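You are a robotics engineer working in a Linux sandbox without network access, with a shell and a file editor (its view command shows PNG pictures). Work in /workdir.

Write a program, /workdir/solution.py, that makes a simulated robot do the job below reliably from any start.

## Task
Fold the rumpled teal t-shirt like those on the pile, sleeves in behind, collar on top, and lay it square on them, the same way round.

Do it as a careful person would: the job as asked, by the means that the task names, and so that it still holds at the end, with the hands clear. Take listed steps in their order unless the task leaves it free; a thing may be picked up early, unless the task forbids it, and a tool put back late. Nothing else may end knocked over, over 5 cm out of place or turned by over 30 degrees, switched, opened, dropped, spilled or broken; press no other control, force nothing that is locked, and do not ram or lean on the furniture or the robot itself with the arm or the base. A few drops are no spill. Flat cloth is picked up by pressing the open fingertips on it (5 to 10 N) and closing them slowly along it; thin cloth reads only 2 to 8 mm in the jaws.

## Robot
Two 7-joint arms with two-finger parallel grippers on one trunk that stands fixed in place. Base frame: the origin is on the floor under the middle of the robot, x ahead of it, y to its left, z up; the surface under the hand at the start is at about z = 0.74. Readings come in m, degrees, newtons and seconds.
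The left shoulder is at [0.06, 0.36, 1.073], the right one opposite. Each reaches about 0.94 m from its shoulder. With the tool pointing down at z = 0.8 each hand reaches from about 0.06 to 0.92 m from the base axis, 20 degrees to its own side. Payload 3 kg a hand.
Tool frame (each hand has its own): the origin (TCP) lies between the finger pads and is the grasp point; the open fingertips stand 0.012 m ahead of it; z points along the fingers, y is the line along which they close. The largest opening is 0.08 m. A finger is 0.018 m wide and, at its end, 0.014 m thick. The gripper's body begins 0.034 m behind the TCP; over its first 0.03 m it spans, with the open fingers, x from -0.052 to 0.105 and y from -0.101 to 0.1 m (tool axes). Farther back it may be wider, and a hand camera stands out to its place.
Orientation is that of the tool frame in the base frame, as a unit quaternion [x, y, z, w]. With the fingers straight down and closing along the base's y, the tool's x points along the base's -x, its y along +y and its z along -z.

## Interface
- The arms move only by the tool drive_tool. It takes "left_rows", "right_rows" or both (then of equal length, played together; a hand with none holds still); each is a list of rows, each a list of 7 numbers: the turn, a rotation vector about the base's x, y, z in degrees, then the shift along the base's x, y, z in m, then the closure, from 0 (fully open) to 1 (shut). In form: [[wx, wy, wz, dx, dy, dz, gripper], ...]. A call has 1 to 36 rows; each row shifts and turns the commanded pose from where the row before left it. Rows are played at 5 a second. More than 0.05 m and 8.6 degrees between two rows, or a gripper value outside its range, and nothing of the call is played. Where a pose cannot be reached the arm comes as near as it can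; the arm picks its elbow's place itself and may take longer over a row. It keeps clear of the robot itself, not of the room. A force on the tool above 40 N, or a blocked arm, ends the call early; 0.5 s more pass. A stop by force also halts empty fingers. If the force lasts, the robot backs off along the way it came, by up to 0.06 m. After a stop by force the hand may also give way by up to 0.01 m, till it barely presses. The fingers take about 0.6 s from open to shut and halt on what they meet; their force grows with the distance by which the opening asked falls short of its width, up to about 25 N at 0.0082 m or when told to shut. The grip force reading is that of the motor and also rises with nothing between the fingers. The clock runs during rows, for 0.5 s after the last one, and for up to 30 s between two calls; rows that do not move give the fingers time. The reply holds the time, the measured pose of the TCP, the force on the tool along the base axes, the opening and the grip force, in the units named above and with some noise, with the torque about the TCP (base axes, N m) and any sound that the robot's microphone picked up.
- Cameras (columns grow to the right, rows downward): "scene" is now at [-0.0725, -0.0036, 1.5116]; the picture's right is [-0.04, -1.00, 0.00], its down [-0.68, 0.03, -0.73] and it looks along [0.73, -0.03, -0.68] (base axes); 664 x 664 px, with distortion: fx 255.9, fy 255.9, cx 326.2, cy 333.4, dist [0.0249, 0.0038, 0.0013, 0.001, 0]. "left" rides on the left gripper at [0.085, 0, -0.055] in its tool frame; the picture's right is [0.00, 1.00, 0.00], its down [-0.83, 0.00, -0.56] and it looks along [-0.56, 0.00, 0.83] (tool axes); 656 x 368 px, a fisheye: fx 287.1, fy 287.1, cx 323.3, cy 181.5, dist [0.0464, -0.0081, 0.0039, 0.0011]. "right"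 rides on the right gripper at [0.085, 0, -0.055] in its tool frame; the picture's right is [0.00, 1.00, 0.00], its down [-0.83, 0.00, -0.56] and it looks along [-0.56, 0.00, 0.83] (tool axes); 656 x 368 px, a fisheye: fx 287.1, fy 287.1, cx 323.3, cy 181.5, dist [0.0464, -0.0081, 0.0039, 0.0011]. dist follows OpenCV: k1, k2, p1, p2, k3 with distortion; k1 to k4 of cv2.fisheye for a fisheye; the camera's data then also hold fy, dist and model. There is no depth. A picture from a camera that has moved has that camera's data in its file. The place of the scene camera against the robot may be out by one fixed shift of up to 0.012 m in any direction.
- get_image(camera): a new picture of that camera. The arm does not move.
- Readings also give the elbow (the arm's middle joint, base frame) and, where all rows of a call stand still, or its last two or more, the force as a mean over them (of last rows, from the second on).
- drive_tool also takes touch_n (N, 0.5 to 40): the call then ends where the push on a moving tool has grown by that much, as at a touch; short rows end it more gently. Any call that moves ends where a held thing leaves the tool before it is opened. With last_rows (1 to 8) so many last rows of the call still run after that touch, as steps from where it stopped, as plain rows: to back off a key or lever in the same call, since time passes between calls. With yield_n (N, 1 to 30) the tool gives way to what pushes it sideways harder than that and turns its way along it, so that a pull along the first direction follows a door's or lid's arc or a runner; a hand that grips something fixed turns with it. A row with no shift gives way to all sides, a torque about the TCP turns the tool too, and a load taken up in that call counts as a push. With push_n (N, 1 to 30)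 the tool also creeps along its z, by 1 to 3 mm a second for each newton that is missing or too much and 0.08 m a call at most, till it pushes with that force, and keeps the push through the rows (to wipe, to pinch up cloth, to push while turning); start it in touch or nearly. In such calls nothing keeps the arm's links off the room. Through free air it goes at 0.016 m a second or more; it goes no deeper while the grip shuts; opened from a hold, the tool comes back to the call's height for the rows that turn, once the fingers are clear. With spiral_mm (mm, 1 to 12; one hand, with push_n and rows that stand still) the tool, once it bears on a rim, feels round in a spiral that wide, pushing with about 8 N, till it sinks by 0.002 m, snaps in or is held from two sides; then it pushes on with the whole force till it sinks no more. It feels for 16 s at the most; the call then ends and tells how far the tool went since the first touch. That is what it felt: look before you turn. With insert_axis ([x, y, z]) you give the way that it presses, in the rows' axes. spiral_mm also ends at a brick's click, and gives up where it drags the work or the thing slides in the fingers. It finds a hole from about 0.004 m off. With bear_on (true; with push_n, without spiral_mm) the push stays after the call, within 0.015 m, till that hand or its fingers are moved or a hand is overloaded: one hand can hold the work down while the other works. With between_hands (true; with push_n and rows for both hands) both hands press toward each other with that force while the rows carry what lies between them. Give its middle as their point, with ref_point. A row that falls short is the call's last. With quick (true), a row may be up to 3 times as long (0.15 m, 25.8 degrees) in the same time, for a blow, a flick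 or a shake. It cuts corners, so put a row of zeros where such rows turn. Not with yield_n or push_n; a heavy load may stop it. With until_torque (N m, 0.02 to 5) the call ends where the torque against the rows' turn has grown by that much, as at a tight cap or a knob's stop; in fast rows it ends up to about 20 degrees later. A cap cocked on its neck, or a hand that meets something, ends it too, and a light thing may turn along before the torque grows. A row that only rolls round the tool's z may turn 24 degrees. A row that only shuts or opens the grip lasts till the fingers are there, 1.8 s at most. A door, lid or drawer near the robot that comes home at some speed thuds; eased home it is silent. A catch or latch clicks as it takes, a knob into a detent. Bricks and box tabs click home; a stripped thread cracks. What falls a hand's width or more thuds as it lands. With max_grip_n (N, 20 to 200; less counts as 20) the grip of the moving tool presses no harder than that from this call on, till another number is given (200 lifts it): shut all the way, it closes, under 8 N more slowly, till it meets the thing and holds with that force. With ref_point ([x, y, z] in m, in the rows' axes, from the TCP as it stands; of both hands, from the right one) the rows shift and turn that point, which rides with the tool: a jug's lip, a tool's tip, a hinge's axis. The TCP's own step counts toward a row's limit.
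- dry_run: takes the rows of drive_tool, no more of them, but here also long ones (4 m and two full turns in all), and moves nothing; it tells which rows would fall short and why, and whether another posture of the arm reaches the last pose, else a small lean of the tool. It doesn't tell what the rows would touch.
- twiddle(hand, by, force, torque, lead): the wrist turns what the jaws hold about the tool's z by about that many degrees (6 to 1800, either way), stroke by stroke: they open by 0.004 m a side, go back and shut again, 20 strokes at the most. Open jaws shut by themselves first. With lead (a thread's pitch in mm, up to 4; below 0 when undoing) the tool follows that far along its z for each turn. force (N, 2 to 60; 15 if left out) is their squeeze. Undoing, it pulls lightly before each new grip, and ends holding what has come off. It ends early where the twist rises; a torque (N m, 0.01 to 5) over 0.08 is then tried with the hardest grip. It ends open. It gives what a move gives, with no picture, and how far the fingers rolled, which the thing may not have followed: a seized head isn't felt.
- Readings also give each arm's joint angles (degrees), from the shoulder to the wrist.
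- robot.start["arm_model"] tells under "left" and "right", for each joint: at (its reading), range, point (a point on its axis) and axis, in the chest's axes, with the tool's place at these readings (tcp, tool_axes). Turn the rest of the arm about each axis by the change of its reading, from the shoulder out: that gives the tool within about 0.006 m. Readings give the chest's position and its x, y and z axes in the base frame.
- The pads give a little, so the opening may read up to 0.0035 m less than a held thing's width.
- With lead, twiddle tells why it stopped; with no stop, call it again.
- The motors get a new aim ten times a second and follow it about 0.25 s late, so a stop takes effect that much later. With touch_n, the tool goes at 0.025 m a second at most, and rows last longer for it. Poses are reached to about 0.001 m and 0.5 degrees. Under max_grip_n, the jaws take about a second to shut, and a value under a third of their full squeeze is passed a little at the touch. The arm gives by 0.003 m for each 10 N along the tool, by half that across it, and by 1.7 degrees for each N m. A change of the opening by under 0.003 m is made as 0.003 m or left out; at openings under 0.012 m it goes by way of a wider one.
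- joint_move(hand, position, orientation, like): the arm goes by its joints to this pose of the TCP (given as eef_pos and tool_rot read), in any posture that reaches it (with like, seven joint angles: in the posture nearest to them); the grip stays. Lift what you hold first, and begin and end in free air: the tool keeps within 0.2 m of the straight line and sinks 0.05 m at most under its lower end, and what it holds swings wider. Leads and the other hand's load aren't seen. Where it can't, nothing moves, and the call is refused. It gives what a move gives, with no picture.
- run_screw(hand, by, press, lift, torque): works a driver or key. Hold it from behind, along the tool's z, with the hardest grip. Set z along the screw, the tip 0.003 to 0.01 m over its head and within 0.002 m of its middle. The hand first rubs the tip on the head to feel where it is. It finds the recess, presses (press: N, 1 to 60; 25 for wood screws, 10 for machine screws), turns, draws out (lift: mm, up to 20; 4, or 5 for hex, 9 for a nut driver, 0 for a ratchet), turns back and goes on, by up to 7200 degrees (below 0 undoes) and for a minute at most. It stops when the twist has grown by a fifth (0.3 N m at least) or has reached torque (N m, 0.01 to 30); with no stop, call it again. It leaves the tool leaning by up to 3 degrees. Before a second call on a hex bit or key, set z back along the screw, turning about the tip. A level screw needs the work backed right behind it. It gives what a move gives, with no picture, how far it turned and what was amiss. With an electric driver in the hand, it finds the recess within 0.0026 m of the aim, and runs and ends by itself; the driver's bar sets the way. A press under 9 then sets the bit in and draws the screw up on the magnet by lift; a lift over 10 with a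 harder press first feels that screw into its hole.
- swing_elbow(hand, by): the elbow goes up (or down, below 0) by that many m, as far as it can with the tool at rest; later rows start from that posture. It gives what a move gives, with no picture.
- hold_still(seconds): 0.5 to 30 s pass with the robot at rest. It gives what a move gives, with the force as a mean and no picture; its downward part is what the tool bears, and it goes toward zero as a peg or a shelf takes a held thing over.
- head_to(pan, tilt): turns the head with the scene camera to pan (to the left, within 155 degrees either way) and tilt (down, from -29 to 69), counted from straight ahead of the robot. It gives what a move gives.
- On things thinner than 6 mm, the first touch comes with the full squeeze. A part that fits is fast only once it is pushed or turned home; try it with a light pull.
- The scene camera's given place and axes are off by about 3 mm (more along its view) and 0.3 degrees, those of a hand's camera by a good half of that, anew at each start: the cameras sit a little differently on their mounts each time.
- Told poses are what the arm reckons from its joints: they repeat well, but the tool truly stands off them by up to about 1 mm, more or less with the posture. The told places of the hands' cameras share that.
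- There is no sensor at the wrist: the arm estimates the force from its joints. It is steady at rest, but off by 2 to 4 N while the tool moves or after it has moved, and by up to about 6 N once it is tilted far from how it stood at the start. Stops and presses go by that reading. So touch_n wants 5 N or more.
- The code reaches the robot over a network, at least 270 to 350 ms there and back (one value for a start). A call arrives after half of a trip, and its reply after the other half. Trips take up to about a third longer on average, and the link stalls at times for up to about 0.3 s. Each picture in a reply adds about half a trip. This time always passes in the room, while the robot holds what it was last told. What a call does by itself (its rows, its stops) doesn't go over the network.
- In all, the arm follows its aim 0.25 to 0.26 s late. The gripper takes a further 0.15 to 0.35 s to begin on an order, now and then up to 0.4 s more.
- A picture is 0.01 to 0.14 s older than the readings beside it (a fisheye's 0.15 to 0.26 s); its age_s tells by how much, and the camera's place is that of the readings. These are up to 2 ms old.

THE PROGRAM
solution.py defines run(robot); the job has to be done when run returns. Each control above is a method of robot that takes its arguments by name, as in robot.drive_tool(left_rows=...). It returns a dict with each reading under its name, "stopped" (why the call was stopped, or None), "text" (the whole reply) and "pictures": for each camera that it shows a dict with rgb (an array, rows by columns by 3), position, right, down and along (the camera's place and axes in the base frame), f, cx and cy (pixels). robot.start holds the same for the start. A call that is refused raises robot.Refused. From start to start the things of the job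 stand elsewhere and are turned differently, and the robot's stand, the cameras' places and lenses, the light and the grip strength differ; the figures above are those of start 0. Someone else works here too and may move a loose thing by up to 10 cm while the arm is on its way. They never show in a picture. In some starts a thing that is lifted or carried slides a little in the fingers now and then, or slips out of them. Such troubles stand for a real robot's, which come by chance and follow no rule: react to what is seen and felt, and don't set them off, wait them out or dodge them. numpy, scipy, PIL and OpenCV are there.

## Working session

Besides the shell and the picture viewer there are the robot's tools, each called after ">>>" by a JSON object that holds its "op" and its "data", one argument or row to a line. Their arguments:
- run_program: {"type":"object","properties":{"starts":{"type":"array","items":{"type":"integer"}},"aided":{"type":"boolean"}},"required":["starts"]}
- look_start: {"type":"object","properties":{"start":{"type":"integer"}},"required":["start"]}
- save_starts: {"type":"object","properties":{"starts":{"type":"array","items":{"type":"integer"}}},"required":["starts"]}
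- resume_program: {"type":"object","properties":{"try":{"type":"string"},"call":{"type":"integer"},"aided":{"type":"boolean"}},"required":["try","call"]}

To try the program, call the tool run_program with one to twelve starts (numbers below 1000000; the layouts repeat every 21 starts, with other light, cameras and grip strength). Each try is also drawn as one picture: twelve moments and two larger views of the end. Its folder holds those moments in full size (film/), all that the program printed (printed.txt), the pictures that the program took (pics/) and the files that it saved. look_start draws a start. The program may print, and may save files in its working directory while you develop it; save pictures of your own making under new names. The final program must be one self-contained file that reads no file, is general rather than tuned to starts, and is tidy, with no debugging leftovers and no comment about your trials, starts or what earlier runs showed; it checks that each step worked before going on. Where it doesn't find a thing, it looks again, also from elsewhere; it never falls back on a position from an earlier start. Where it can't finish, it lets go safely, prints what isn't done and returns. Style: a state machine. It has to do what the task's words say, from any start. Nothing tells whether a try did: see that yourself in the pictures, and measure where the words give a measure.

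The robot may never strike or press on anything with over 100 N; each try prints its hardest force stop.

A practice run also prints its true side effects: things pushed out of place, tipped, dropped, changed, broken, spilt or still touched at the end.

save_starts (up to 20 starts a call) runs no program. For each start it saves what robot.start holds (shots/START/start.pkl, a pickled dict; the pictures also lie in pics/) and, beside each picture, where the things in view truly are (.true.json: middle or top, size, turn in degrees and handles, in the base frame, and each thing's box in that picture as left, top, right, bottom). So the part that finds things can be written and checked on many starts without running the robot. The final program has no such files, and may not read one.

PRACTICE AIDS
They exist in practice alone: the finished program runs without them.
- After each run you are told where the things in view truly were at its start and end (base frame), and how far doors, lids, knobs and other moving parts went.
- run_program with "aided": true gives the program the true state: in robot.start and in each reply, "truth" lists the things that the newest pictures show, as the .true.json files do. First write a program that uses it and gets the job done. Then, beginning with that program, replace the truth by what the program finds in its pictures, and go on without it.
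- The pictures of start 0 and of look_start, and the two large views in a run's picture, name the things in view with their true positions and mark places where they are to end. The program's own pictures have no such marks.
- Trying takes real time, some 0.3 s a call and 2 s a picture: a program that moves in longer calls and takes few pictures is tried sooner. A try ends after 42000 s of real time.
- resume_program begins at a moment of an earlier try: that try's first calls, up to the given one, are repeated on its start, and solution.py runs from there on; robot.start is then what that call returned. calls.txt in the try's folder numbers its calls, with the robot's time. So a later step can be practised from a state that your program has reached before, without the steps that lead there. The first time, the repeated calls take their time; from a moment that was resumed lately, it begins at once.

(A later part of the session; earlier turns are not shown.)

>>> {"op": "run_program", "data": {
  "starts": [100,101,102,103,104,105,106,107,108,109,110,111],
  "aided": false
}}

```text
start 100: the program ran to its end; ended at 371 s after 135 calls; force stops 0; side effects: none; picture: runs/031_start100/film.png
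truly, at the start (base frame, m): teal school t-shirt middle [0.707, 0.098, 0.766], its own corners (two of the hem, then the upper outer ends) [[0.723, 0.088, 0.741], [0.701, 0.151, 0.741], [0.685, 0.19, 0.745], [0.759, 0.013, 0.741]], the middle of its top edge [0.728, 0.211, 0.741], 24% lying open; suede brush middle [0.583, -0.375, 0.76], turned 0.0 degrees; label feeder middle [0.794, -0.44, 0.777], turned -90.0 degrees; bootlace box middle [0.633, -0.47, 0.755], turned -5.0 degrees; dubbin pot middle [0.533, -0.47, 0.762], turned -80.0 degrees
truly, at the end (base frame, m): teal school t-shirt middle [0.78, 0.488, 0.796], its own corners (two of the hem, then the upper outer ends) [[0.843, 0.531, 0.791], [0.863, 0.45, 0.801], [0.841, 0.511, 0.79], [0.829, 0.43, 0.802]], the middle of its top edge [0.894, 0.501, 0.783], 27% lying open; suede brush middle [0.583, -0.375, 0.76], turned 0.0 degrees; dubbin pot middle [0.533, -0.47, 0.762], turned -80.0 degrees; bootlace box middle [0.633, -0.47, 0.755], turned -5.0 degrees; label feeder middle [0.794, -0.44, 0.777], turned -90.0 degrees; folded school t-shirt middle [0.795, 0.484, 0.771], turned -88.0 degrees; folded school t-shirt middle [0.798, 0.491, 0.75], turned -89.0 degrees; small brown carton left bottom flap middle [0.54, -0.645, 0.748], turned to 0.0 degrees (shut 90.0, open 0.0); small brown carton left wall middle [0.623, -0.645, 0.748], turned to 2.0 degrees (shut 90.0, open 0.0); small brown carton left top flap middle [0.705, -0.645, 0.748], turned to 0.0 degrees (shut 90.0, open 0.0); small brown carton front bottom flap middle [0.536, -0.68, 0.742], turned to 0.0 degrees (shut 90.0, open 0.0); small brown carton middle [0.623, -0.68, 0.742], turned -90.0 degrees
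truly, parts that move: small brown carton left bottom flap turns from 90 (shut) to 0 (open) degrees: 0 at the start, 0 to 0 on the way, 0 at the end; small brown carton left wall turns from 90 (shut) to 0 (open) degrees: 2 at the start, 2 to 2 on the way, 2 at the end; small brown carton front bottom flap turns from 90 (shut) to 0 (open) degrees: 0 at the start, 0 to 0 on the way, 0 at the end; small brown carton left top flap turns from 90 (shut) to 0 (open) degrees: 0 at the start, 0 to 0 on the way, 0 at the end; small brown carton front top flap turns from 90 (shut) to 0 (open) degrees: 0 at the start, 0 to 0 on the way, 0 at the end; small brown carton back bottom flap turns from 90 (shut) to 0 (open) degrees: 0 at the start, 0 to 0 on the way, 0 at the end; small brown carton back wall turns from 90 (shut) to 0 (open) degrees: 178 at the start, 178 to 178 on the way, 178 at the end
The shirt lies folded on the pile.

start 101: the program ran to its end; ended at 349 s after 130 calls; force stops 0; side effects: none; picture: runs/031_start101/film.png
truly, at the start (base frame, m): teal school t-shirt middle [0.712, -0.015, 0.766], its own corners (two of the hem, then the upper outer ends) [[0.726, -0.028, 0.741], [0.718, 0.038, 0.741], [0.712, 0.08, 0.745], [0.743, -0.109, 0.741]], the middle of its top edge [0.758, 0.09, 0.741], 24% lying open; suede brush middle [0.533, -0.425, 0.76], turned 0.0 degrees; label feeder middle [0.744, -0.49, 0.777], turned -90.0 degrees; bootlace box middle [0.583, -0.52, 0.755], turned -5.0 degrees; folded school t-shirt middle [0.751, 0.437, 0.771], turned -89.0 degrees; dubbin pot middle [0.483, -0.52, 0.762], turned -80.0 degrees; folded school t-shirt middle [0.749, 0.44, 0.75], turned -91.0 degrees
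truly, at the end (base frame, m): teal school t-shirt middle [0.737, 0.441, 0.796], its own corners (two of the hem, then the upper outer ends) [[0.84, 0.489, 0.791], [0.794, 0.382, 0.788], [0.785, 0.483, 0.795], [0.789, 0.416, 0.791]], the middle of its top edge [0.857, 0.442, 0.783], 29% lying open; suede brush middle [0.533, -0.425, 0.76], turned 0.0 degrees; dubbin pot middle [0.483, -0.52, 0.762], turned -80.0 degrees; bootlace box middle [0.583, -0.52, 0.755], turned -5.0 degrees; label feeder middle [0.744, -0.49, 0.777], turned -90.0 degrees; folded school t-shirt middle [0.749, 0.436, 0.771], turned -88.0 degrees; folded school t-shirt middle [0.752, 0.442, 0.75], turned -89.0 degrees; small brown carton left bottom flap middle [0.49, -0.695, 0.748], turned to 0.0 degrees (shut 90.0, open 0.0); small brown carton left wall middle [0.573, -0.695, 0.748], turned to 2.0 degrees (shut 90.0, open 0.0)
truly, parts that move: small brown carton left bottom flap turns from 90 (shut) to 0 (open) degrees: 0 at the start, 0 to 0 on the way, 0 at the end; small brown carton left wall turns from 90 (shut) to 0 (open) degrees: 2 at the start, 2 to 2 on the way, 2 at the end; small brown carton front bottom flap turns from 90 (shut) to 0 (open) degrees: 0 at the start, 0 to 0 on the way, 0 at the end; small brown carton left top flap turns from 90 (shut) to 0 (open) degrees: 0 at the start, 0 to 0 on the way, 0 at the end; small brown carton front top flap turns from 90 (shut) to 0 (open) degrees: 0 at the start, 0 to 0 on the way, 0 at the end; small brown carton back bottom flap turns from 90 (shut) to 0 (open) degrees: 0 at the start, 0 to 0 on the way, 0 at the end
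The shirt lies folded on the pile.

start 102: the program ran to its end; ended at 351 s after 126 calls; force stops 0; side effects: none; picture: runs/031_start102/film.png
truly, at the start (base frame, m): teal school t-shirt middle [0.693, 0.17, 0.766], its own corners (two of the hem, then the upper outer ends) [[0.707, 0.157, 0.741], [0.699, 0.224, 0.741], [0.693, 0.265, 0.745], [0.725, 0.077, 0.741]], the middle of its top edge [0.738, 0.276, 0.741], 24% lying open; folded school t-shirt middle [0.751, 0.537, 0.771], turned -89.0 degrees; folded school t-shirt middle [0.749, 0.54, 0.75], turned -91.0 degrees; suede brush middle [0.533, -0.325, 0.76], turned 0.0 degrees
truly, at the end (base frame, m): teal school t-shirt middle [0.736, 0.528, 0.798], its own corners (two of the hem, then the upper outer ends) [[0.845, 0.548, 0.786], [0.813, 0.51, 0.784], [0.783, 0.567, 0.805], [0.74, 0.496, 0.805]], the middle of its top edge [0.851, 0.528, 0.784], 25% lying open; suede brush middle [0.533, -0.325, 0.76], turned 0.0 degrees; dubbin pot middle [0.483, -0.42, 0.762], turned -80.0 degrees; bootlace box middle [0.583, -0.42, 0.755], turned -5.0 degrees; label feeder middle [0.744, -0.39, 0.777], turned -90.0 degrees; small brown carton left bottom flap middle [0.491, -0.595, 0.748], turned to 0.0 degrees (shut 90.0, open 0.0); small brown carton left wall middle [0.573, -0.595, 0.748], turned to 2.0 degrees (shut 90.0, open 0.0); folded school t-shirt middle [0.748, 0.531, 0.771], turned -88.0 degrees; folded school t-shirt middle [0.75, 0.538, 0.75], turned -88.0 degrees; small brown carton front bottom flap middle [0.487, -0.63, 0.742], turned to 0.0 degrees (shut 90.0, open 0.0); small brown carton left top flap middle [0.655, -0.595, 0.748], turned to 0.0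 degrees (shut 90.0, open 0.0); small brown carton middle [0.573, -0.63, 0.742], turned -90.0 degrees; small brown carton front top flap middle [0.659, -0.63, 0.742], turned to 0.0 degrees (shut 90.0, open 0.0)
truly, parts that move: small brown carton left bottom flap turns from 90 (shut) to 0 (open) degrees: 0 at the start, 0 to 0 on the way, 0 at the end; small brown carton left wall turns from 90 (shut) to 0 (open) degrees: 2 at the start, 2 to 2 on the way, 2 at the end; small brown carton front bottom flap turns from 90 (shut) to 0 (open) degrees: 0 at the start, 0 to 0 on the way, 0 at the end; small brown carton left top flap turns from 90 (shut) to 0 (open) degrees: 0 at the start, 0 to 0 on the way, 0 at the end; small brown carton front top flap turns from 90 (shut) to 0 (open) degrees: 0 at the start, 0 to 0 on the way, 0 at the end; small brown carton back bottom flap turns from 90 (shut) to 0 (open) degrees: 0 at the start, 0 to 0 on the way, 0 at the end; small brown carton back wall turns from 90 (shut) to 0 (open) degrees: 178 at the start, 178 to 178 on the way, 178 at the end; small brown carton back top flap turns from 90 (shut) to 0 (open) degrees: 0 at the start, 0 to 0 on the way, 0 at the end
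The shirt lies folded on the pile.

start 103: the program ran to its end; ended at 339 s after 125 calls; force stops 0; side effects: none; picture: runs/031_start103/film.png
truly, at the start (base frame, m): teal school t-shirt middle [0.685, 0.149, 0.766], its own corners (two of the hem, then the upper outer ends) [[0.699, 0.136, 0.741], [0.688, 0.202, 0.741], [0.681, 0.244, 0.745], [0.72, 0.057, 0.741]], the middle of its top edge [0.726, 0.256, 0.741], 24% lying open; suede brush middle [0.533, -0.325, 0.76], turned 0.0 degrees; bootlace box middle [0.583, -0.42, 0.755], turned -5.0 degrees; dubbin pot middle [0.483, -0.42, 0.762], turned -80.0 degrees; label feeder middle [0.744, -0.39, 0.777], turned -90.0 degrees
truly, at the end (base frame, m): teal school t-shirt middle [0.746, 0.527, 0.797], its own corners (two of the hem, then the upper outer ends) [[0.841, 0.548, 0.79], [0.838, 0.496, 0.787], [0.781, 0.573, 0.808], [0.766, 0.48, 0.795]], the middle of its top edge [0.855, 0.534, 0.783], 26% lying open; suede brush middle [0.533, -0.325, 0.76], turned 0.0 degrees; dubbin pot middle [0.483, -0.42, 0.762], turned -80.0 degrees; bootlace box middle [0.583, -0.42, 0.755], turned -5.0 degrees; label feeder middle [0.744, -0.39, 0.777], turned -90.0 degrees; small brown carton left bottom flap middle [0.49, -0.595, 0.748], turned to 0.0 degrees (shut 90.0, open 0.0); small brown carton left wall middle [0.573, -0.595, 0.748], turned to 2.0 degrees (shut 90.0, open 0.0); folded school t-shirt middle [0.747, 0.531, 0.771], turned -88.0 degrees; folded school t-shirt middle [0.751, 0.537, 0.75], turned -88.0 degrees; small brown carton front bottom flap middle [0.486, -0.63, 0.742], turned to 0.0 degrees (shut 90.0, open 0.0); small brown carton left top flap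 middle [0.655, -0.595, 0.748], turned to 0.0 degrees (shut 90.0, open 0.0); small brown carton middle [0.573, -0.63, 0.742], turned -90.0 degrees; small brown carton front top flap middle [0.659, -0.63, 0.742], turned to 0.0 degrees (shut 90.0, open 0.0)
truly, parts that move: small brown carton left bottom flap turns from 90 (shut) to 0 (open) degrees: 0 at the start, 0 to 0 on the way, 0 at the end; small brown carton left wall turns from 90 (shut) to 0 (open) degrees: 2 at the start, 2 to 2 on the way, 2 at the end; small brown carton front bottom flap turns from 90 (shut) to 0 (open) degrees: 0 at the start, 0 to 0 on the way, 0 at the end; small brown carton left top flap turns from 90 (shut) to 0 (open) degrees: 0 at the start, 0 to 0 on the way, 0 at the end; small brown carton front top flap turns from 90 (shut) to 0 (open) degrees: 0 at the start, 0 to 0 on the way, 0 at the end; small brown carton back bottom flap turns from 90 (shut) to 0 (open) degrees: 0 at the start, 0 to 0 on the way, 0 at the end; small brown carton back wall turns from 90 (shut) to 0 (open) degrees: 178 at the start, 178 to 178 on the way, 178 at the end; small brown carton back top flap turns from 90 (shut) to 0 (open) degrees: 0 at the start, 0 to 0 on the way, 0 at the end
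The shirt lies folded on the pile.

start 104: the program ran to its end; ended at 1143 s after 419 calls; force stops 0; side effects: none; picture: runs/031_start104/film.png
truly, at the start (base frame, m): teal school t-shirt middle [0.725, 0.061, 0.766], its own corners (two of the hem, then the upper outer ends) [[0.739, 0.048, 0.741], [0.731, 0.114, 0.741], [0.725, 0.156, 0.745], [0.756, -0.033, 0.741]], the middle of its top edge [0.771, 0.167, 0.741], 24% lying open; suede brush middle [0.583, -0.325, 0.76], turned 0.0 degrees; folded school t-shirt middle [0.801, 0.537, 0.771], turned -89.0 degrees; folded school t-shirt middle [0.799, 0.54, 0.75], turned -91.0 degrees
truly, at the end (base frame, m): teal school t-shirt middle [0.826, 0.033, 0.748], its own corners (two of the hem, then the upper outer ends) [[0.825, 0.307, 0.758], [0.712, 0.106, 0.755], [0.818, -0.203, 0.752], [0.674, 0.109, 0.745]], the middle of its top edge [0.792, -0.12, 0.742], 46% lying open; suede brush middle [0.583, -0.325, 0.76], turned 0.0 degrees; dubbin pot middle [0.533, -0.42, 0.762], turned -80.0 degrees; bootlace box middle [0.633, -0.42, 0.755], turned -5.0 degrees; label feeder middle [0.794, -0.39, 0.777], turned -90.0 degrees; small brown carton left bottom flap middle [0.54, -0.595, 0.748], turned to 0.0 degrees (shut 90.0, open 0.0); small brown carton left wall middle [0.623, -0.595, 0.748], turned to 2.0 degrees (shut 90.0, open 0.0); folded school t-shirt middle [0.801, 0.533, 0.771], turned -89.0 degrees; folded school t-shirt middle [0.807, 0.54, 0.75], turned -89.0 degrees; small brown carton front bottom flap middle [0.536, -0.63, 0.742], turned to 0.0 degrees (shut 90.0, open 0.0); small brown carton left top flap middle [0.705, -0.595, 0.748], turned to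 0.0 degrees (shut 90.0, open 0.0); small brown carton middle [0.623, -0.63, 0.742], turned -90.0 degrees; small brown carton front top flap middle [0.709, -0.63, 0.742], turned to 0.0 degrees (shut 90.0, open 0.0)
truly, parts that move: small brown carton left bottom flap turns from 90 (shut) to 0 (open) degrees: 0 at the start, 0 to 0 on the way, 0 at the end; small brown carton left wall turns from 90 (shut) to 0 (open) degrees: 2 at the start, 2 to 2 on the way, 2 at the end; small brown carton front bottom flap turns from 90 (shut) to 0 (open) degrees: 0 at the start, 0 to 0 on the way, 0 at the end; small brown carton left top flap turns from 90 (shut) to 0 (open) degrees: 0 at the start, 0 to 0 on the way, 0 at the end; small brown carton front top flap turns from 90 (shut) to 0 (open) degrees: 0 at the start, 0 to 0 on the way, 0 at the end; small brown carton back bottom flap turns from 90 (shut) to 0 (open) degrees: 0 at the start, 0 to 0 on the way, 0 at the end; small brown carton back wall turns from 90 (shut) to 0 (open) degrees: 178 at the start, 178 to 178 on the way, 178 at the end; small brown carton back top flap turns from 90 (shut) to 0 (open) degrees: 0 at the start, 0 to 0 on the way, 0 at the end
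Setback: the pile is out of reach
Setback: the pile is out of reach
Setback: the pile is out of reach
Setback: the pile is out of reach
Setback: the pile is out of reach
Setback: the pile is out of reach
Setback: the pile is out of reach
Setback: the pile is out of reach
Setback: the pile is out of reach
Not done: the shirt could not be folded in time.

start 105: the program ran to its end; ended at 413 s after 151 calls; force stops 0; side effects: none; picture: runs/031_start105/film.png
truly, at the start (base frame, m): teal school t-shirt middle [0.711, 0.084, 0.766], its own corners (two of the hem, then the upper outer ends) [[0.727, 0.074, 0.741], [0.704, 0.137, 0.741], [0.689, 0.176, 0.745], [0.763, 0.0, 0.741]], the middle of its top edge [0.731, 0.197, 0.741], 24% lying open; suede brush middle [0.583, -0.375, 0.76], turned 0.0 degrees; bootlace box middle [0.633, -0.47, 0.755], turned -5.0 degrees; label feeder middle [0.794, -0.44, 0.777], turned -90.0 degrees; dubbin pot middle [0.533, -0.47, 0.762], turned -80.0 degrees; folded school t-shirt middle [0.801, 0.487, 0.771], turned -89.0 degrees; folded school t-shirt middle [0.799, 0.49, 0.75], turned -91.0 degrees
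truly, at the end (base frame, m): teal school t-shirt middle [0.788, 0.484, 0.795], its own corners (two of the hem, then the upper outer ends) [[0.888, 0.522, 0.789], [0.875, 0.465, 0.785], [0.815, 0.528, 0.797], [0.817, 0.44, 0.8]], the middle of its top edge [0.901, 0.488, 0.783], 27% lying open; suede brush middle [0.583, -0.375, 0.76], turned 0.0 degrees; dubbin pot middle [0.533, -0.47, 0.762], turned -80.0 degrees; bootlace box middle [0.633, -0.47, 0.755], turned -5.0 degrees; label feeder middle [0.794, -0.44, 0.777], turned -90.0 degrees; folded school t-shirt middle [0.799, 0.482, 0.771], turned -89.0 degrees; folded school t-shirt middle [0.801, 0.488, 0.75], turned -89.0 degrees; small brown carton left bottom flap middle [0.541, -0.645, 0.748], turned to 0.0 degrees (shut 90.0, open 0.0); small brown carton left wall middle [0.623, -0.645, 0.748], turned to 2.0 degrees (shut 90.0, open 0.0); small brown carton left top flap middle [0.705, -0.645, 0.748], turned to 0.0 degrees (shut 90.0, open 0.0); small brown carton front bottom flap middle [0.537, -0.68, 0.742], turned to 0.0 degrees (shut 90.0, open 0.0); small brown carton middle [0.623, -0.68, 0.742], turned -90.0 degrees
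truly, parts that move: small brown carton left bottom flap turns from 90 (shut) to 0 (open) degrees: 0 at the start, 0 to 0 on the way, 0 at the end; small brown carton left wall turns from 90 (shut) to 0 (open) degrees: 2 at the start, 2 to 2 on the way, 2 at the end; small brown carton front bottom flap turns from 90 (shut) to 0 (open) degrees: 0 at the start, 0 to 0 on the way, 0 at the end; small brown carton left top flap turns from 90 (shut) to 0 (open) degrees: 0 at the start, 0 to 0 on the way, 0 at the end; small brown carton front top flap turns from 90 (shut) to 0 (open) degrees: 0 at the start, 0 to 0 on the way, 0 at the end; small brown carton back bottom flap turns from 90 (shut) to 0 (open) degrees: 0 at the start, 0 to 0 on the way, 0 at the end; small brown carton back wall turns from 90 (shut) to 0 (open) degrees: 178 at the start, 178 to 178 on the way, 178 at the end
The shirt lies folded on the pile.

start 106: the program ran to its end; ended at 344 s after 126 calls; force stops 0; side effects: none; picture: runs/031_start106/film.png
truly, at the start (base frame, m): teal school t-shirt middle [0.69, 0.098, 0.766], its own corners (two of the hem, then the upper outer ends) [[0.703, 0.085, 0.741], [0.696, 0.151, 0.741], [0.691, 0.193, 0.745], [0.72, 0.004, 0.741]], the middle of its top edge [0.737, 0.203, 0.741], 24% lying open; suede brush middle [0.533, -0.325, 0.76], turned 0.0 degrees; dubbin pot middle [0.483, -0.42, 0.762], turned -80.0 degrees; bootlace box middle [0.583, -0.42, 0.755], turned -5.0 degrees
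truly, at the end (base frame, m): teal school t-shirt middle [0.731, 0.533, 0.797], its own corners (two of the hem, then the upper outer ends) [[0.811, 0.578, 0.785], [0.797, 0.501, 0.783], [0.787, 0.583, 0.801], [0.783, 0.482, 0.796]], the middle of its top edge [0.857, 0.525, 0.783], 28% lying open; suede brush middle [0.533, -0.325, 0.76], turned 0.0 degrees; dubbin pot middle [0.483, -0.42, 0.762], turned -80.0 degrees; bootlace box middle [0.583, -0.42, 0.755], turned -5.0 degrees; label feeder middle [0.744, -0.39, 0.777], turned -90.0 degrees; small brown carton left bottom flap middle [0.491, -0.595, 0.748], turned to 0.0 degrees (shut 90.0, open 0.0); small brown carton left wall middle [0.573, -0.595, 0.748], turned to 2.0 degrees (shut 90.0, open 0.0); folded school t-shirt middle [0.751, 0.535, 0.771], turned -88.0 degrees; folded school t-shirt middle [0.754, 0.542, 0.75], turned -88.0 degrees; small brown carton front bottom flap middle [0.487, -0.63, 0.742], turned to 0.0 degrees (shut 90.0, open 0.0); small brown carton left top flap middle [0.655, -0.595, 0.748], turned to 0.0 degrees (shut 90.0, open 0.0); small brown carton middle [0.573, -0.63, 0.742], turned -90.0 degrees; small brown carton front top flap middle [0.659, -0.63, 0.742], turned to 0.0 degrees (shut 90.0, open 0.0)
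truly, parts that move: small brown carton left bottom flap turns from 90 (shut) to 0 (open) degrees: 0 at the start, 0 to 0 on the way, 0 at the end; small brown carton left wall turns from 90 (shut) to 0 (open) degrees: 2 at the start, 2 to 2 on the way, 2 at the end; small brown carton front bottom flap turns from 90 (shut) to 0 (open) degrees: 0 at the start, 0 to 0 on the way, 0 at the end; small brown carton left top flap turns from 90 (shut) to 0 (open) degrees: 0 at the start, 0 to 0 on the way, 0 at the end; small brown carton front top flap turns from 90 (shut) to 0 (open) degrees: 0 at the start, 0 to 0 on the way, 0 at the end; small brown carton back bottom flap turns from 90 (shut) to 0 (open) degrees: 0 at the start, 0 to 0 on the way, 0 at the end; small brown carton back wall turns from 90 (shut) to 0 (open) degrees: 178 at the start, 178 to 178 on the way, 178 at the end; small brown carton back top flap turns from 90 (shut) to 0 (open) degrees: 0 at the start, 0 to 0 on the way, 0 at the end
The shirt lies folded on the pile.

start 107: the program ran to its end; ended at 356 s after 129 calls; force stops 0; side effects: none; picture: runs/031_start107/film.png
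truly, at the start (base frame, m): teal school t-shirt middle [0.709, -0.013, 0.766], its own corners (two of the hem, then the upper outer ends) [[0.724, -0.025, 0.741], [0.707, 0.04, 0.741], [0.695, 0.081, 0.745], [0.753, -0.102, 0.741]], the middle of its top edge [0.739, 0.097, 0.741], 24% lying open; suede brush middle [0.533, -0.425, 0.76], turned 0.0 degrees; folded school t-shirt middle [0.751, 0.437, 0.771], turned -89.0 degrees; folded school t-shirt middle [0.749, 0.44, 0.75], turned -91.0 degrees; bootlace box middle [0.583, -0.52, 0.755], turned -5.0 degrees; label feeder middle [0.744, -0.49, 0.777], turned -90.0 degrees; dubbin pot middle [0.483, -0.52, 0.762], turned -80.0 degrees
truly, at the end (base frame, m): teal school t-shirt middle [0.732, 0.43, 0.796], its own corners (two of the hem, then the upper outer ends) [[0.849, 0.468, 0.789], [0.794, 0.403, 0.784], [0.773, 0.476, 0.801], [0.749, 0.381, 0.791]], the middle of its top edge [0.851, 0.45, 0.786], 27% lying open; suede brush middle [0.533, -0.425, 0.76], turned 0.0 degrees; dubbin pot middle [0.483, -0.52, 0.762], turned -80.0 degrees; bootlace box middle [0.583, -0.52, 0.755], turned -5.0 degrees; label feeder middle [0.744, -0.49, 0.777], turned -90.0 degrees; folded school t-shirt middle [0.752, 0.433, 0.771], turned -88.0 degrees; folded school t-shirt middle [0.754, 0.439, 0.75], turned -89.0 degrees; small brown carton left bottom flap middle [0.491, -0.695, 0.748], turned to 0.0 degrees (shut 90.0, open 0.0); small brown carton left wall middle [0.573, -0.695, 0.748], turned to 2.0 degrees (shut 90.0, open 0.0)
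truly, parts that move: small brown carton left bottom flap turns from 90 (shut) to 0 (open) degrees: 0 at the start, 0 to 0 on the way, 0 at the end; small brown carton left wall turns from 90 (shut) to 0 (open) degrees: 2 at the start, 2 to 2 on the way, 2 at the end; small brown carton front bottom flap turns from 90 (shut) to 0 (open) degrees: 0 at the start, 0 to 0 on the way, 0 at the end; small brown carton left top flap turns from 90 (shut) to 0 (open) degrees: 0 at the start, 0 to 0 on the way, 0 at the end; small brown carton front top flap turns from 90 (shut) to 0 (open) degrees: 0 at the start, 0 to 0 on the way, 0 at the end; small brown carton back bottom flap turns from 90 (shut) to 0 (open) degrees: 0 at the start, 0 to 0 on the way, 0 at the end
The shirt lies folded on the pile.

start 108: the program ran to its end; ended at 780 s after 282 calls; force stops 0; side effects: none; picture: runs/031_start108/film.png
truly, at the start (base frame, m): teal school t-shirt middle [0.695, 0.164, 0.766], its own corners (two of the hem, then the upper outer ends) [[0.714, 0.165, 0.741], [0.66, 0.204, 0.741], [0.625, 0.228, 0.745], [0.785, 0.124, 0.741]], the middle of its top edge [0.648, 0.269, 0.741], 24% lying open; suede brush middle [0.533, -0.325, 0.76], turned 0.0 degrees; bootlace box middle [0.583, -0.42, 0.755], turned -5.0 degrees; dubbin pot middle [0.483, -0.42, 0.762], turned -80.0 degrees; label feeder middle [0.744, -0.39, 0.777], turned -90.0 degrees; folded school t-shirt middle [0.751, 0.537, 0.771], turned -89.0 degrees; folded school t-shirt middle [0.749, 0.54, 0.75], turned -91.0 degrees
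truly, at the end (base frame, m): teal school t-shirt middle [0.736, 0.529, 0.797], its own corners (two of the hem, then the upper outer ends) [[0.839, 0.553, 0.789], [0.798, 0.515, 0.787], [0.761, 0.584, 0.806], [0.776, 0.467, 0.798]], the middle of its top edge [0.856, 0.543, 0.786], 27% lying open; suede brush middle [0.533, -0.325, 0.76], turned 0.0 degrees; dubbin pot middle [0.483, -0.42, 0.762], turned -80.0 degrees; bootlace box middle [0.583, -0.42, 0.755], turned -5.0 degrees; label feeder middle [0.744, -0.39, 0.777], turned -90.0 degrees; small brown carton left bottom flap middle [0.49, -0.595, 0.748], turned to 0.0 degrees (shut 90.0, open 0.0); small brown carton left wall middle [0.573, -0.595, 0.748], turned to 2.0 degrees (shut 90.0, open 0.0); folded school t-shirt middle [0.751, 0.531, 0.771], turned -88.0 degrees; folded school t-shirt middle [0.754, 0.538, 0.75], turned -89.0 degrees; small brown carton front bottom flap middle [0.486, -0.63, 0.742], turned to 0.0 degrees (shut 90.0, open 0.0); small brown carton left top flap middle [0.655, -0.595, 0.748], turned to 0.0 degrees (shut 90.0, open 0.0); small brown carton middle [0.573, -0.63, 0.742], turned -90.0 degrees; small brown carton front top flap middle [0.659, -0.63, 0.742], turned to 0.0 degrees (shut 90.0, open 0.0)
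truly, parts that move: small brown carton left bottom flap turns from 90 (shut) to 0 (open) degrees: 0 at the start, 0 to 0 on the way, 0 at the end; small brown carton left wall turns from 90 (shut) to 0 (open) degrees: 2 at the start, 2 to 2 on the way, 2 at the end; small brown carton front bottom flap turns from 90 (shut) to 0 (open) degrees: 0 at the start, 0 to 0 on the way, 0 at the end; small brown carton left top flap turns from 90 (shut) to 0 (open) degrees: 0 at the start, 0 to 0 on the way, 0 at the end; small brown carton front top flap turns from 90 (shut) to 0 (open) degrees: 0 at the start, 0 to 0 on the way, 0 at the end; small brown carton back bottom flap turns from 90 (shut) to 0 (open) degrees: 0 at the start, 0 to 0 on the way, 0 at the end; small brown carton back wall turns from 90 (shut) to 0 (open) degrees: 178 at the start, 178 to 178 on the way, 178 at the end; small brown carton back top flap turns from 90 (shut) to 0 (open) degrees: 0 at the start, 0 to 0 on the way, 0 at the end
Setback: the fingers missed the cloth
The shirt lies folded on the pile.

start 109: the program ran to its end; ended at 348 s after 126 calls; force stops 0; side effects: none; picture: runs/031_start109/film.png
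truly, at the start (base frame, m): teal school t-shirt middle [0.669, 0.072, 0.766], its own corners (two of the hem, then the upper outer ends) [[0.683, 0.059, 0.741], [0.675, 0.126, 0.741], [0.669, 0.167, 0.745], [0.701, -0.021, 0.741]], the middle of its top edge [0.714, 0.178, 0.741], 24% lying open; suede brush middle [0.533, -0.325, 0.76], turned 0.0 degrees; folded school t-shirt middle [0.751, 0.537, 0.771], turned -89.0 degrees; folded school t-shirt middle [0.749, 0.54, 0.75], turned -91.0 degrees; label feeder middle [0.744, -0.39, 0.777], turned -90.0 degrees; bootlace box middle [0.583, -0.42, 0.755], turned -5.0 degrees; dubbin pot middle [0.483, -0.42, 0.762], turned -80.0 degrees
truly, at the end (base frame, m): teal school t-shirt middle [0.736, 0.527, 0.797], its own corners (two of the hem, then the upper outer ends) [[0.821, 0.564, 0.797], [0.793, 0.501, 0.791], [0.789, 0.573, 0.8], [0.779, 0.515, 0.796]], the middle of its top edge [0.859, 0.527, 0.783], 28% lying open; suede brush middle [0.533, -0.325, 0.76], turned 0.0 degrees; dubbin pot middle [0.483, -0.42, 0.762], turned -80.0 degrees; bootlace box middle [0.583, -0.42, 0.755], turned -5.0 degrees; label feeder middle [0.744, -0.39, 0.777], turned -90.0 degrees; small brown carton left bottom flap middle [0.491, -0.595, 0.748], turned to 0.0 degrees (shut 90.0, open 0.0); small brown carton left wall middle [0.573, -0.595, 0.748], turned to 2.0 degrees (shut 90.0, open 0.0); folded school t-shirt middle [0.746, 0.532, 0.771], turned -88.0 degrees; folded school t-shirt middle [0.749, 0.538, 0.75], turned -89.0 degrees; small brown carton front bottom flap middle [0.487, -0.63, 0.742], turned to 0.0 degrees (shut 90.0, open 0.0); small brown carton left top flap middle [0.655, -0.595, 0.748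], turned to 0.0 degrees (shut 90.0, open 0.0); small brown carton middle [0.573, -0.63, 0.742], turned -90.0 degrees; small brown carton front top flap middle [0.659, -0.63, 0.742], turned to 0.0 degrees (shut 90.0, open 0.0)
truly, parts that move: small brown carton left bottom flap turns from 90 (shut) to 0 (open) degrees: 0 at the start, 0 to 0 on the way, 0 at the end; small brown carton left wall turns from 90 (shut) to 0 (open) degrees: 2 at the start, 2 to 2 on the way, 2 at the end; small brown carton front bottom flap turns from 90 (shut) to 0 (open) degrees: 0 at the start, 0 to 0 on the way, 0 at the end; small brown carton left top flap turns from 90 (shut) to 0 (open) degrees: 0 at the start, 0 to 0 on the way, 0 at the end; small brown carton front top flap turns from 90 (shut) to 0 (open) degrees: 0 at the start, 0 to 0 on the way, 0 at the end; small brown carton back bottom flap turns from 90 (shut) to 0 (open) degrees: 0 at the start, 0 to 0 on the way, 0 at the end; small brown carton back wall turns from 90 (shut) to 0 (open) degrees: 178 at the start, 178 to 178 on the way, 178 at the end; small brown carton back top flap turns from 90 (shut) to 0 (open) degrees: 0 at the start, 0 to 0 on the way, 0 at the end
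The shirt lies folded on the pile.

start 110: the program ran to its end; ended at 164 s after 80 calls; force stops 0; side effects: none; picture: runs/031_start110/film.png
truly, at the start (base frame, m): teal school t-shirt middle [0.658, 0.116, 0.766], its own corners (two of the hem, then the upper outer ends) [[0.676, 0.11, 0.741], [0.64, 0.166, 0.741], [0.616, 0.201, 0.745], [0.727, 0.045, 0.741]], the middle of its top edge [0.653, 0.231, 0.741], 24% lying open; suede brush middle [0.533, -0.375, 0.76], turned 0.0 degrees; folded school t-shirt middle [0.751, 0.487, 0.771], turned -89.0 degrees; folded school t-shirt middle [0.749, 0.49, 0.75], turned -91.0 degrees; label feeder middle [0.744, -0.44, 0.777], turned -90.0 degrees; bootlace box middle [0.583, -0.47, 0.755], turned -5.0 degrees; dubbin pot middle [0.483, -0.47, 0.762], turned -80.0 degrees
truly, at the end (base frame, m): teal school t-shirt middle [0.602, 0.367, 0.769], its own corners (two of the hem, then the upper outer ends) [[0.676, 0.362, 0.742], [0.582, 0.412, 0.759], [0.487, 0.281, 0.719], [0.576, 0.406, 0.741]], the middle of its top edge [0.616, 0.316, 0.76], 21% lying open; folded school t-shirt middle [0.757, 0.472, 0.771], turned -90.0 degrees; folded school t-shirt middle [0.75, 0.488, 0.75], turned -91.0 degrees
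truly, parts that move: small brown carton left bottom flap turns from 90 (shut) to 0 (open) degrees: 0 at the start, 0 to 0 on the way, 0 at the end; small brown carton left wall turns from 90 (shut) to 0 (open) degrees: 2 at the start, 2 to 2 on the way, 2 at the end; small brown carton left top flap turns from 90 (shut) to 0 (open) degrees: 0 at the start, 0 to 0 on the way, 0 at the end; small brown carton front bottom flap turns from 90 (shut) to 0 (open) degrees: 0 at the start, 0 to 0 on the way, 0 at the end; arcade door turns from 0 (shut) to 100 (open) degrees: 0 at the start, 0 to 0 on the way, 0 at the end
Setback: the left hand fell short by 0.217 m
Setback: stopped in row 1 (left hand): the arm was blocked (arm near the other arm); the commanded pose is now the measured one
Setback: the left hand fell short by 0.220 m
Setback: the right hand fell short by 0.058 m
Setback: the left hand fell short by 0.218 m
Setback: the left hand fell short by 0.244 m
Setback: the left hand fell short by 0.244 m
Setback: the left hand fell short by 0.244 m
Setback: the left hand fell short by 0.244 m
Setback: the left hand fell short by 0.244 m
Setback: the left hand fell short by 0.244 m
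Setback: the left hand fell short by 0.244 m
Setback: the left hand fell short by 0.244 m
Setback: the left hand fell short by 0.066 m
Setback: the left hand fell short by 0.066 m
Setback: the left hand fell short by 0.066 m
Setback: the left hand fell short by 0.066 m
Not done: the shirt is not folded and on the pile after many setbacks; the arms could not be brought to rest.

start 111: the program ran to its end; ended at 420 s after 155 calls; force stops 0; side effects: none; picture: runs/031_start111/film.png
truly, at the start (base frame, m): teal school t-shirt middle [0.727, 0.164, 0.766], its own corners (two of the hem, then the upper outer ends) [[0.744, 0.156, 0.741], [0.714, 0.216, 0.741], [0.695, 0.253, 0.745], [0.788, 0.087, 0.741]], the middle of its top edge [0.734, 0.279, 0.741], 24% lying open; suede brush middle [0.583, -0.325, 0.76], turned 0.0 degrees
truly, at the end (base frame, m): teal school t-shirt middle [0.782, 0.532, 0.797], its own corners (two of the hem, then the upper outer ends) [[0.872, 0.586, 0.788], [0.853, 0.493, 0.785], [0.823, 0.578, 0.802], [0.817, 0.484, 0.796]], the middle of its top edge [0.892, 0.526, 0.783], 27% lying open; suede brush middle [0.583, -0.325, 0.76], turned 0.0 degrees; dubbin pot middle [0.533, -0.42, 0.762], turned -80.0 degrees; bootlace box middle [0.633, -0.42, 0.755], turned -5.0 degrees; label feeder middle [0.794, -0.39, 0.777], turned -90.0 degrees; small brown carton left bottom flap middle [0.54, -0.595, 0.748], turned to 0.0 degrees (shut 90.0, open 0.0); small brown carton left wall middle [0.623, -0.595, 0.748], turned to 2.0 degrees (shut 90.0, open 0.0); folded school t-shirt middle [0.799, 0.534, 0.771], turned -88.0 degrees; folded school t-shirt middle [0.802, 0.54, 0.75], turned -89.0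 degrees; small brown carton front bottom flap middle [0.536, -0.63, 0.742], turned to 0.0 degrees (shut 90.0, open 0.0); small brown carton left top flap middle [0.705, -0.595, 0.748], turned to 0.0 degrees (shut 90.0, open 0.0); small brown carton middle [0.623, -0.63, 0.742], turned -90.0 degrees; small brown carton front top flap middle [0.709, -0.63, 0.742], turned to 0.0 degrees (shut 90.0, open 0.0)
truly, parts that move: small brown carton left bottom flap turns from 90 (shut) to 0 (open) degrees: 0 at the start, 0 to 0 on the way, 0 at the end; small brown carton left wall turns from 90 (shut) to 0 (open) degrees: 2 at the start, 2 to 2 on the way, 2 at the end; small brown carton front bottom flap turns from 90 (shut) to 0 (open) degrees: 0 at the start, 0 to 0 on the way, 0 at the end; small brown carton left top flap turns from 90 (shut) to 0 (open) degrees: 0 at the start, 0 to 0 on the way, 0 at the end; small brown carton front top flap turns from 90 (shut) to 0 (open) degrees: 0 at the start, 0 to 0 on the way, 0 at the end; small brown carton back bottom flap turns from 90 (shut) to 0 (open) degrees: 0 at the start, 0 to 0 on the way, 0 at the end; small brown carton back wall turns from 90 (shut) to 0 (open) degrees: 178 at the start, 178 to 178 on the way, 178 at the end; small brown carton back top flap turns from 90 (shut) to 0 (open) degrees: 0 at the start, 0 to 0 on the way, 0 at the end
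The shirt lies folded on the pile.
```

```bash
cd /workdir/runs; ls 031_start110 031_start110/pics | tr '\n' ' '; echo; cat 031_start110/calls.txt | tr '\n' ';' | cut -c1-2500; echo; ls 031_start104/pics | grep png | tr '\n' ' '; echo; cat 031_start110/pics/$(ls 031_start110/pics | grep json | tail -1) | head -c 900
```

```text
031_start110: calls.txt film film.png pics printed.txt solution.py  031_start110/pics: 000_left.json 000_left.png 000_right.json 000_right.png 000_scene.json 000_scene.png 002_left.json 002_left.png 006_left.json 006_left.png 008_left.json 008_left.png 024_left.json 024_left.png 033_left.json 033_left.png 049_left.json 049_left.png 058_left.json 058_left.png 061_left.json 061_left.png 065_left.json 065_left.png 077_right.json 077_right.png 
1 2.4 s drive_tool;2 2.8 s get_image;3 4.7 s joint_move;4 7.5 s drive_tool;5 7.9 s get_image;6 10.6 s drive_tool;7 10.9 s get_image;8 11.8 s dry_run;9 16.1 s drive_tool;10 18.8 s drive_tool;11 20.9 s drive_tool;12 22.3 s drive_tool;13 26.2 s drive_tool;14 27.3 s drive_tool;15 29.3 s drive_tool;16 30.5 s drive_tool;17 33.0 s drive_tool;18 37.4 s drive_tool;19 37.8 s get_image;20 38.6 s dry_run;21 41.9 s drive_tool;22 44.6 s drive_tool;23 46.6 s drive_tool;24 50.1 s drive_tool;25 53.3 s drive_tool;26 53.7 s get_image;27 54.6 s dry_run;28 58.5 s drive_tool;29 61.1 s drive_tool;30 63.2 s drive_tool;31 64.7 s drive_tool;32 67.3 s joint_move;33 70.8 s drive_tool;34 71.8 s drive_tool;35 74.1 s drive_tool;36 76.5 s joint_move;37 79.8 s drive_tool;38 80.1 s get_image;39 80.9 s dry_run;40 83.8 s drive_tool;41 85.0 s drive_tool;42 87.1 s drive_tool;43 90.8 s drive_tool;44 93.4 s drive_tool;45 93.8 s get_image;46 96.5 s drive_tool;47 96.9 s get_image;48 100.8 s drive_tool;49 104.9 s drive_tool;50 105.3 s get_image;51 106.1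 s dry_run;52 109.0 s drive_tool;53 111.6 s drive_tool;54 114.6 s drive_tool;55 116.0 s drive_tool;56 117.8 s joint_move;57 126.7 s drive_tool;58 129.2 s drive_tool;59 129.6 s get_image;60 130.2 s dry_run;61 132.8 s drive_tool;62 135.0 s drive_tool;63 137.6 s drive_tool;64 140.0 s drive_tool;65 141.9 s joint_move;66 146.3 s drive_tool;67 147.3 s drive_tool;68 149.2 s drive_tool;69 150.8 s drive_tool;70 152.5 s drive_tool;71 153.6 s drive_tool;72 154.7 s drive_tool;73 155.8 s drive_tool;74 157.0 s drive_tool;75 158.1 s drive_tool;76 159.3 s drive_tool;77 160.3 s drive_tool;78 161.4 s drive_tool;79 162.5 s drive_tool;80 163.6 s drive_tool;

000_left.png 000_right.png 000_scene.png 002_left.png 005_left.png 007_left.png 017_left.png 027_right.png 041_left.png 055_scene.png 059_left.png 071_scene.png 075_left.png 086_scene.png 089_left.png 099_left.png 111_left.png 123_right.png 125_left.png 134_left.png 136_right.png 138_right.png 140_right.png 142_right.png 148_left.png 150_left.png 158_left.png 167_right.png 176_left.png 188_left.png 198_scene.png 201_left.png 211_scene.png 214_left.png 223_left.png 234_left.png 245_right.png 248_left.png 256_left.png 258_right.png 260_right.png 262_right.png 264_right.png 270_left.png 272_left.png 279_left.png 288_right.png 299_left.png 308_scene.png 311_left.png 320_scene.png 323_left.png 332_scene.png 335_left.png 343_left.png 354_left.png 365_right.png 368_left.png 375_left.png 377_right.png 379_right.png 382_right.png 384_right.png 389_left.png 391_left.png 399_left.png 408_right.png 418_left.png 426_left.png 434_left.png 445_left.png 452_left.png 460_left.png 471_left.png 
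{"position": [0.5568, 0.1022, 1.1668], "right": [0.0003, 1.0, -0.0007], "down": [0.8944, 0.0001, 0.4472], "along": [0.4472, -0.0008, -0.8944], "f": 287.1, "cx": 323.3, "cy": 181.5, "fy": 287.1, "dist": [0.0464, -0.0081, 0.0039, 0.0011], "model": "fisheye", "age_s": 0.181}
```

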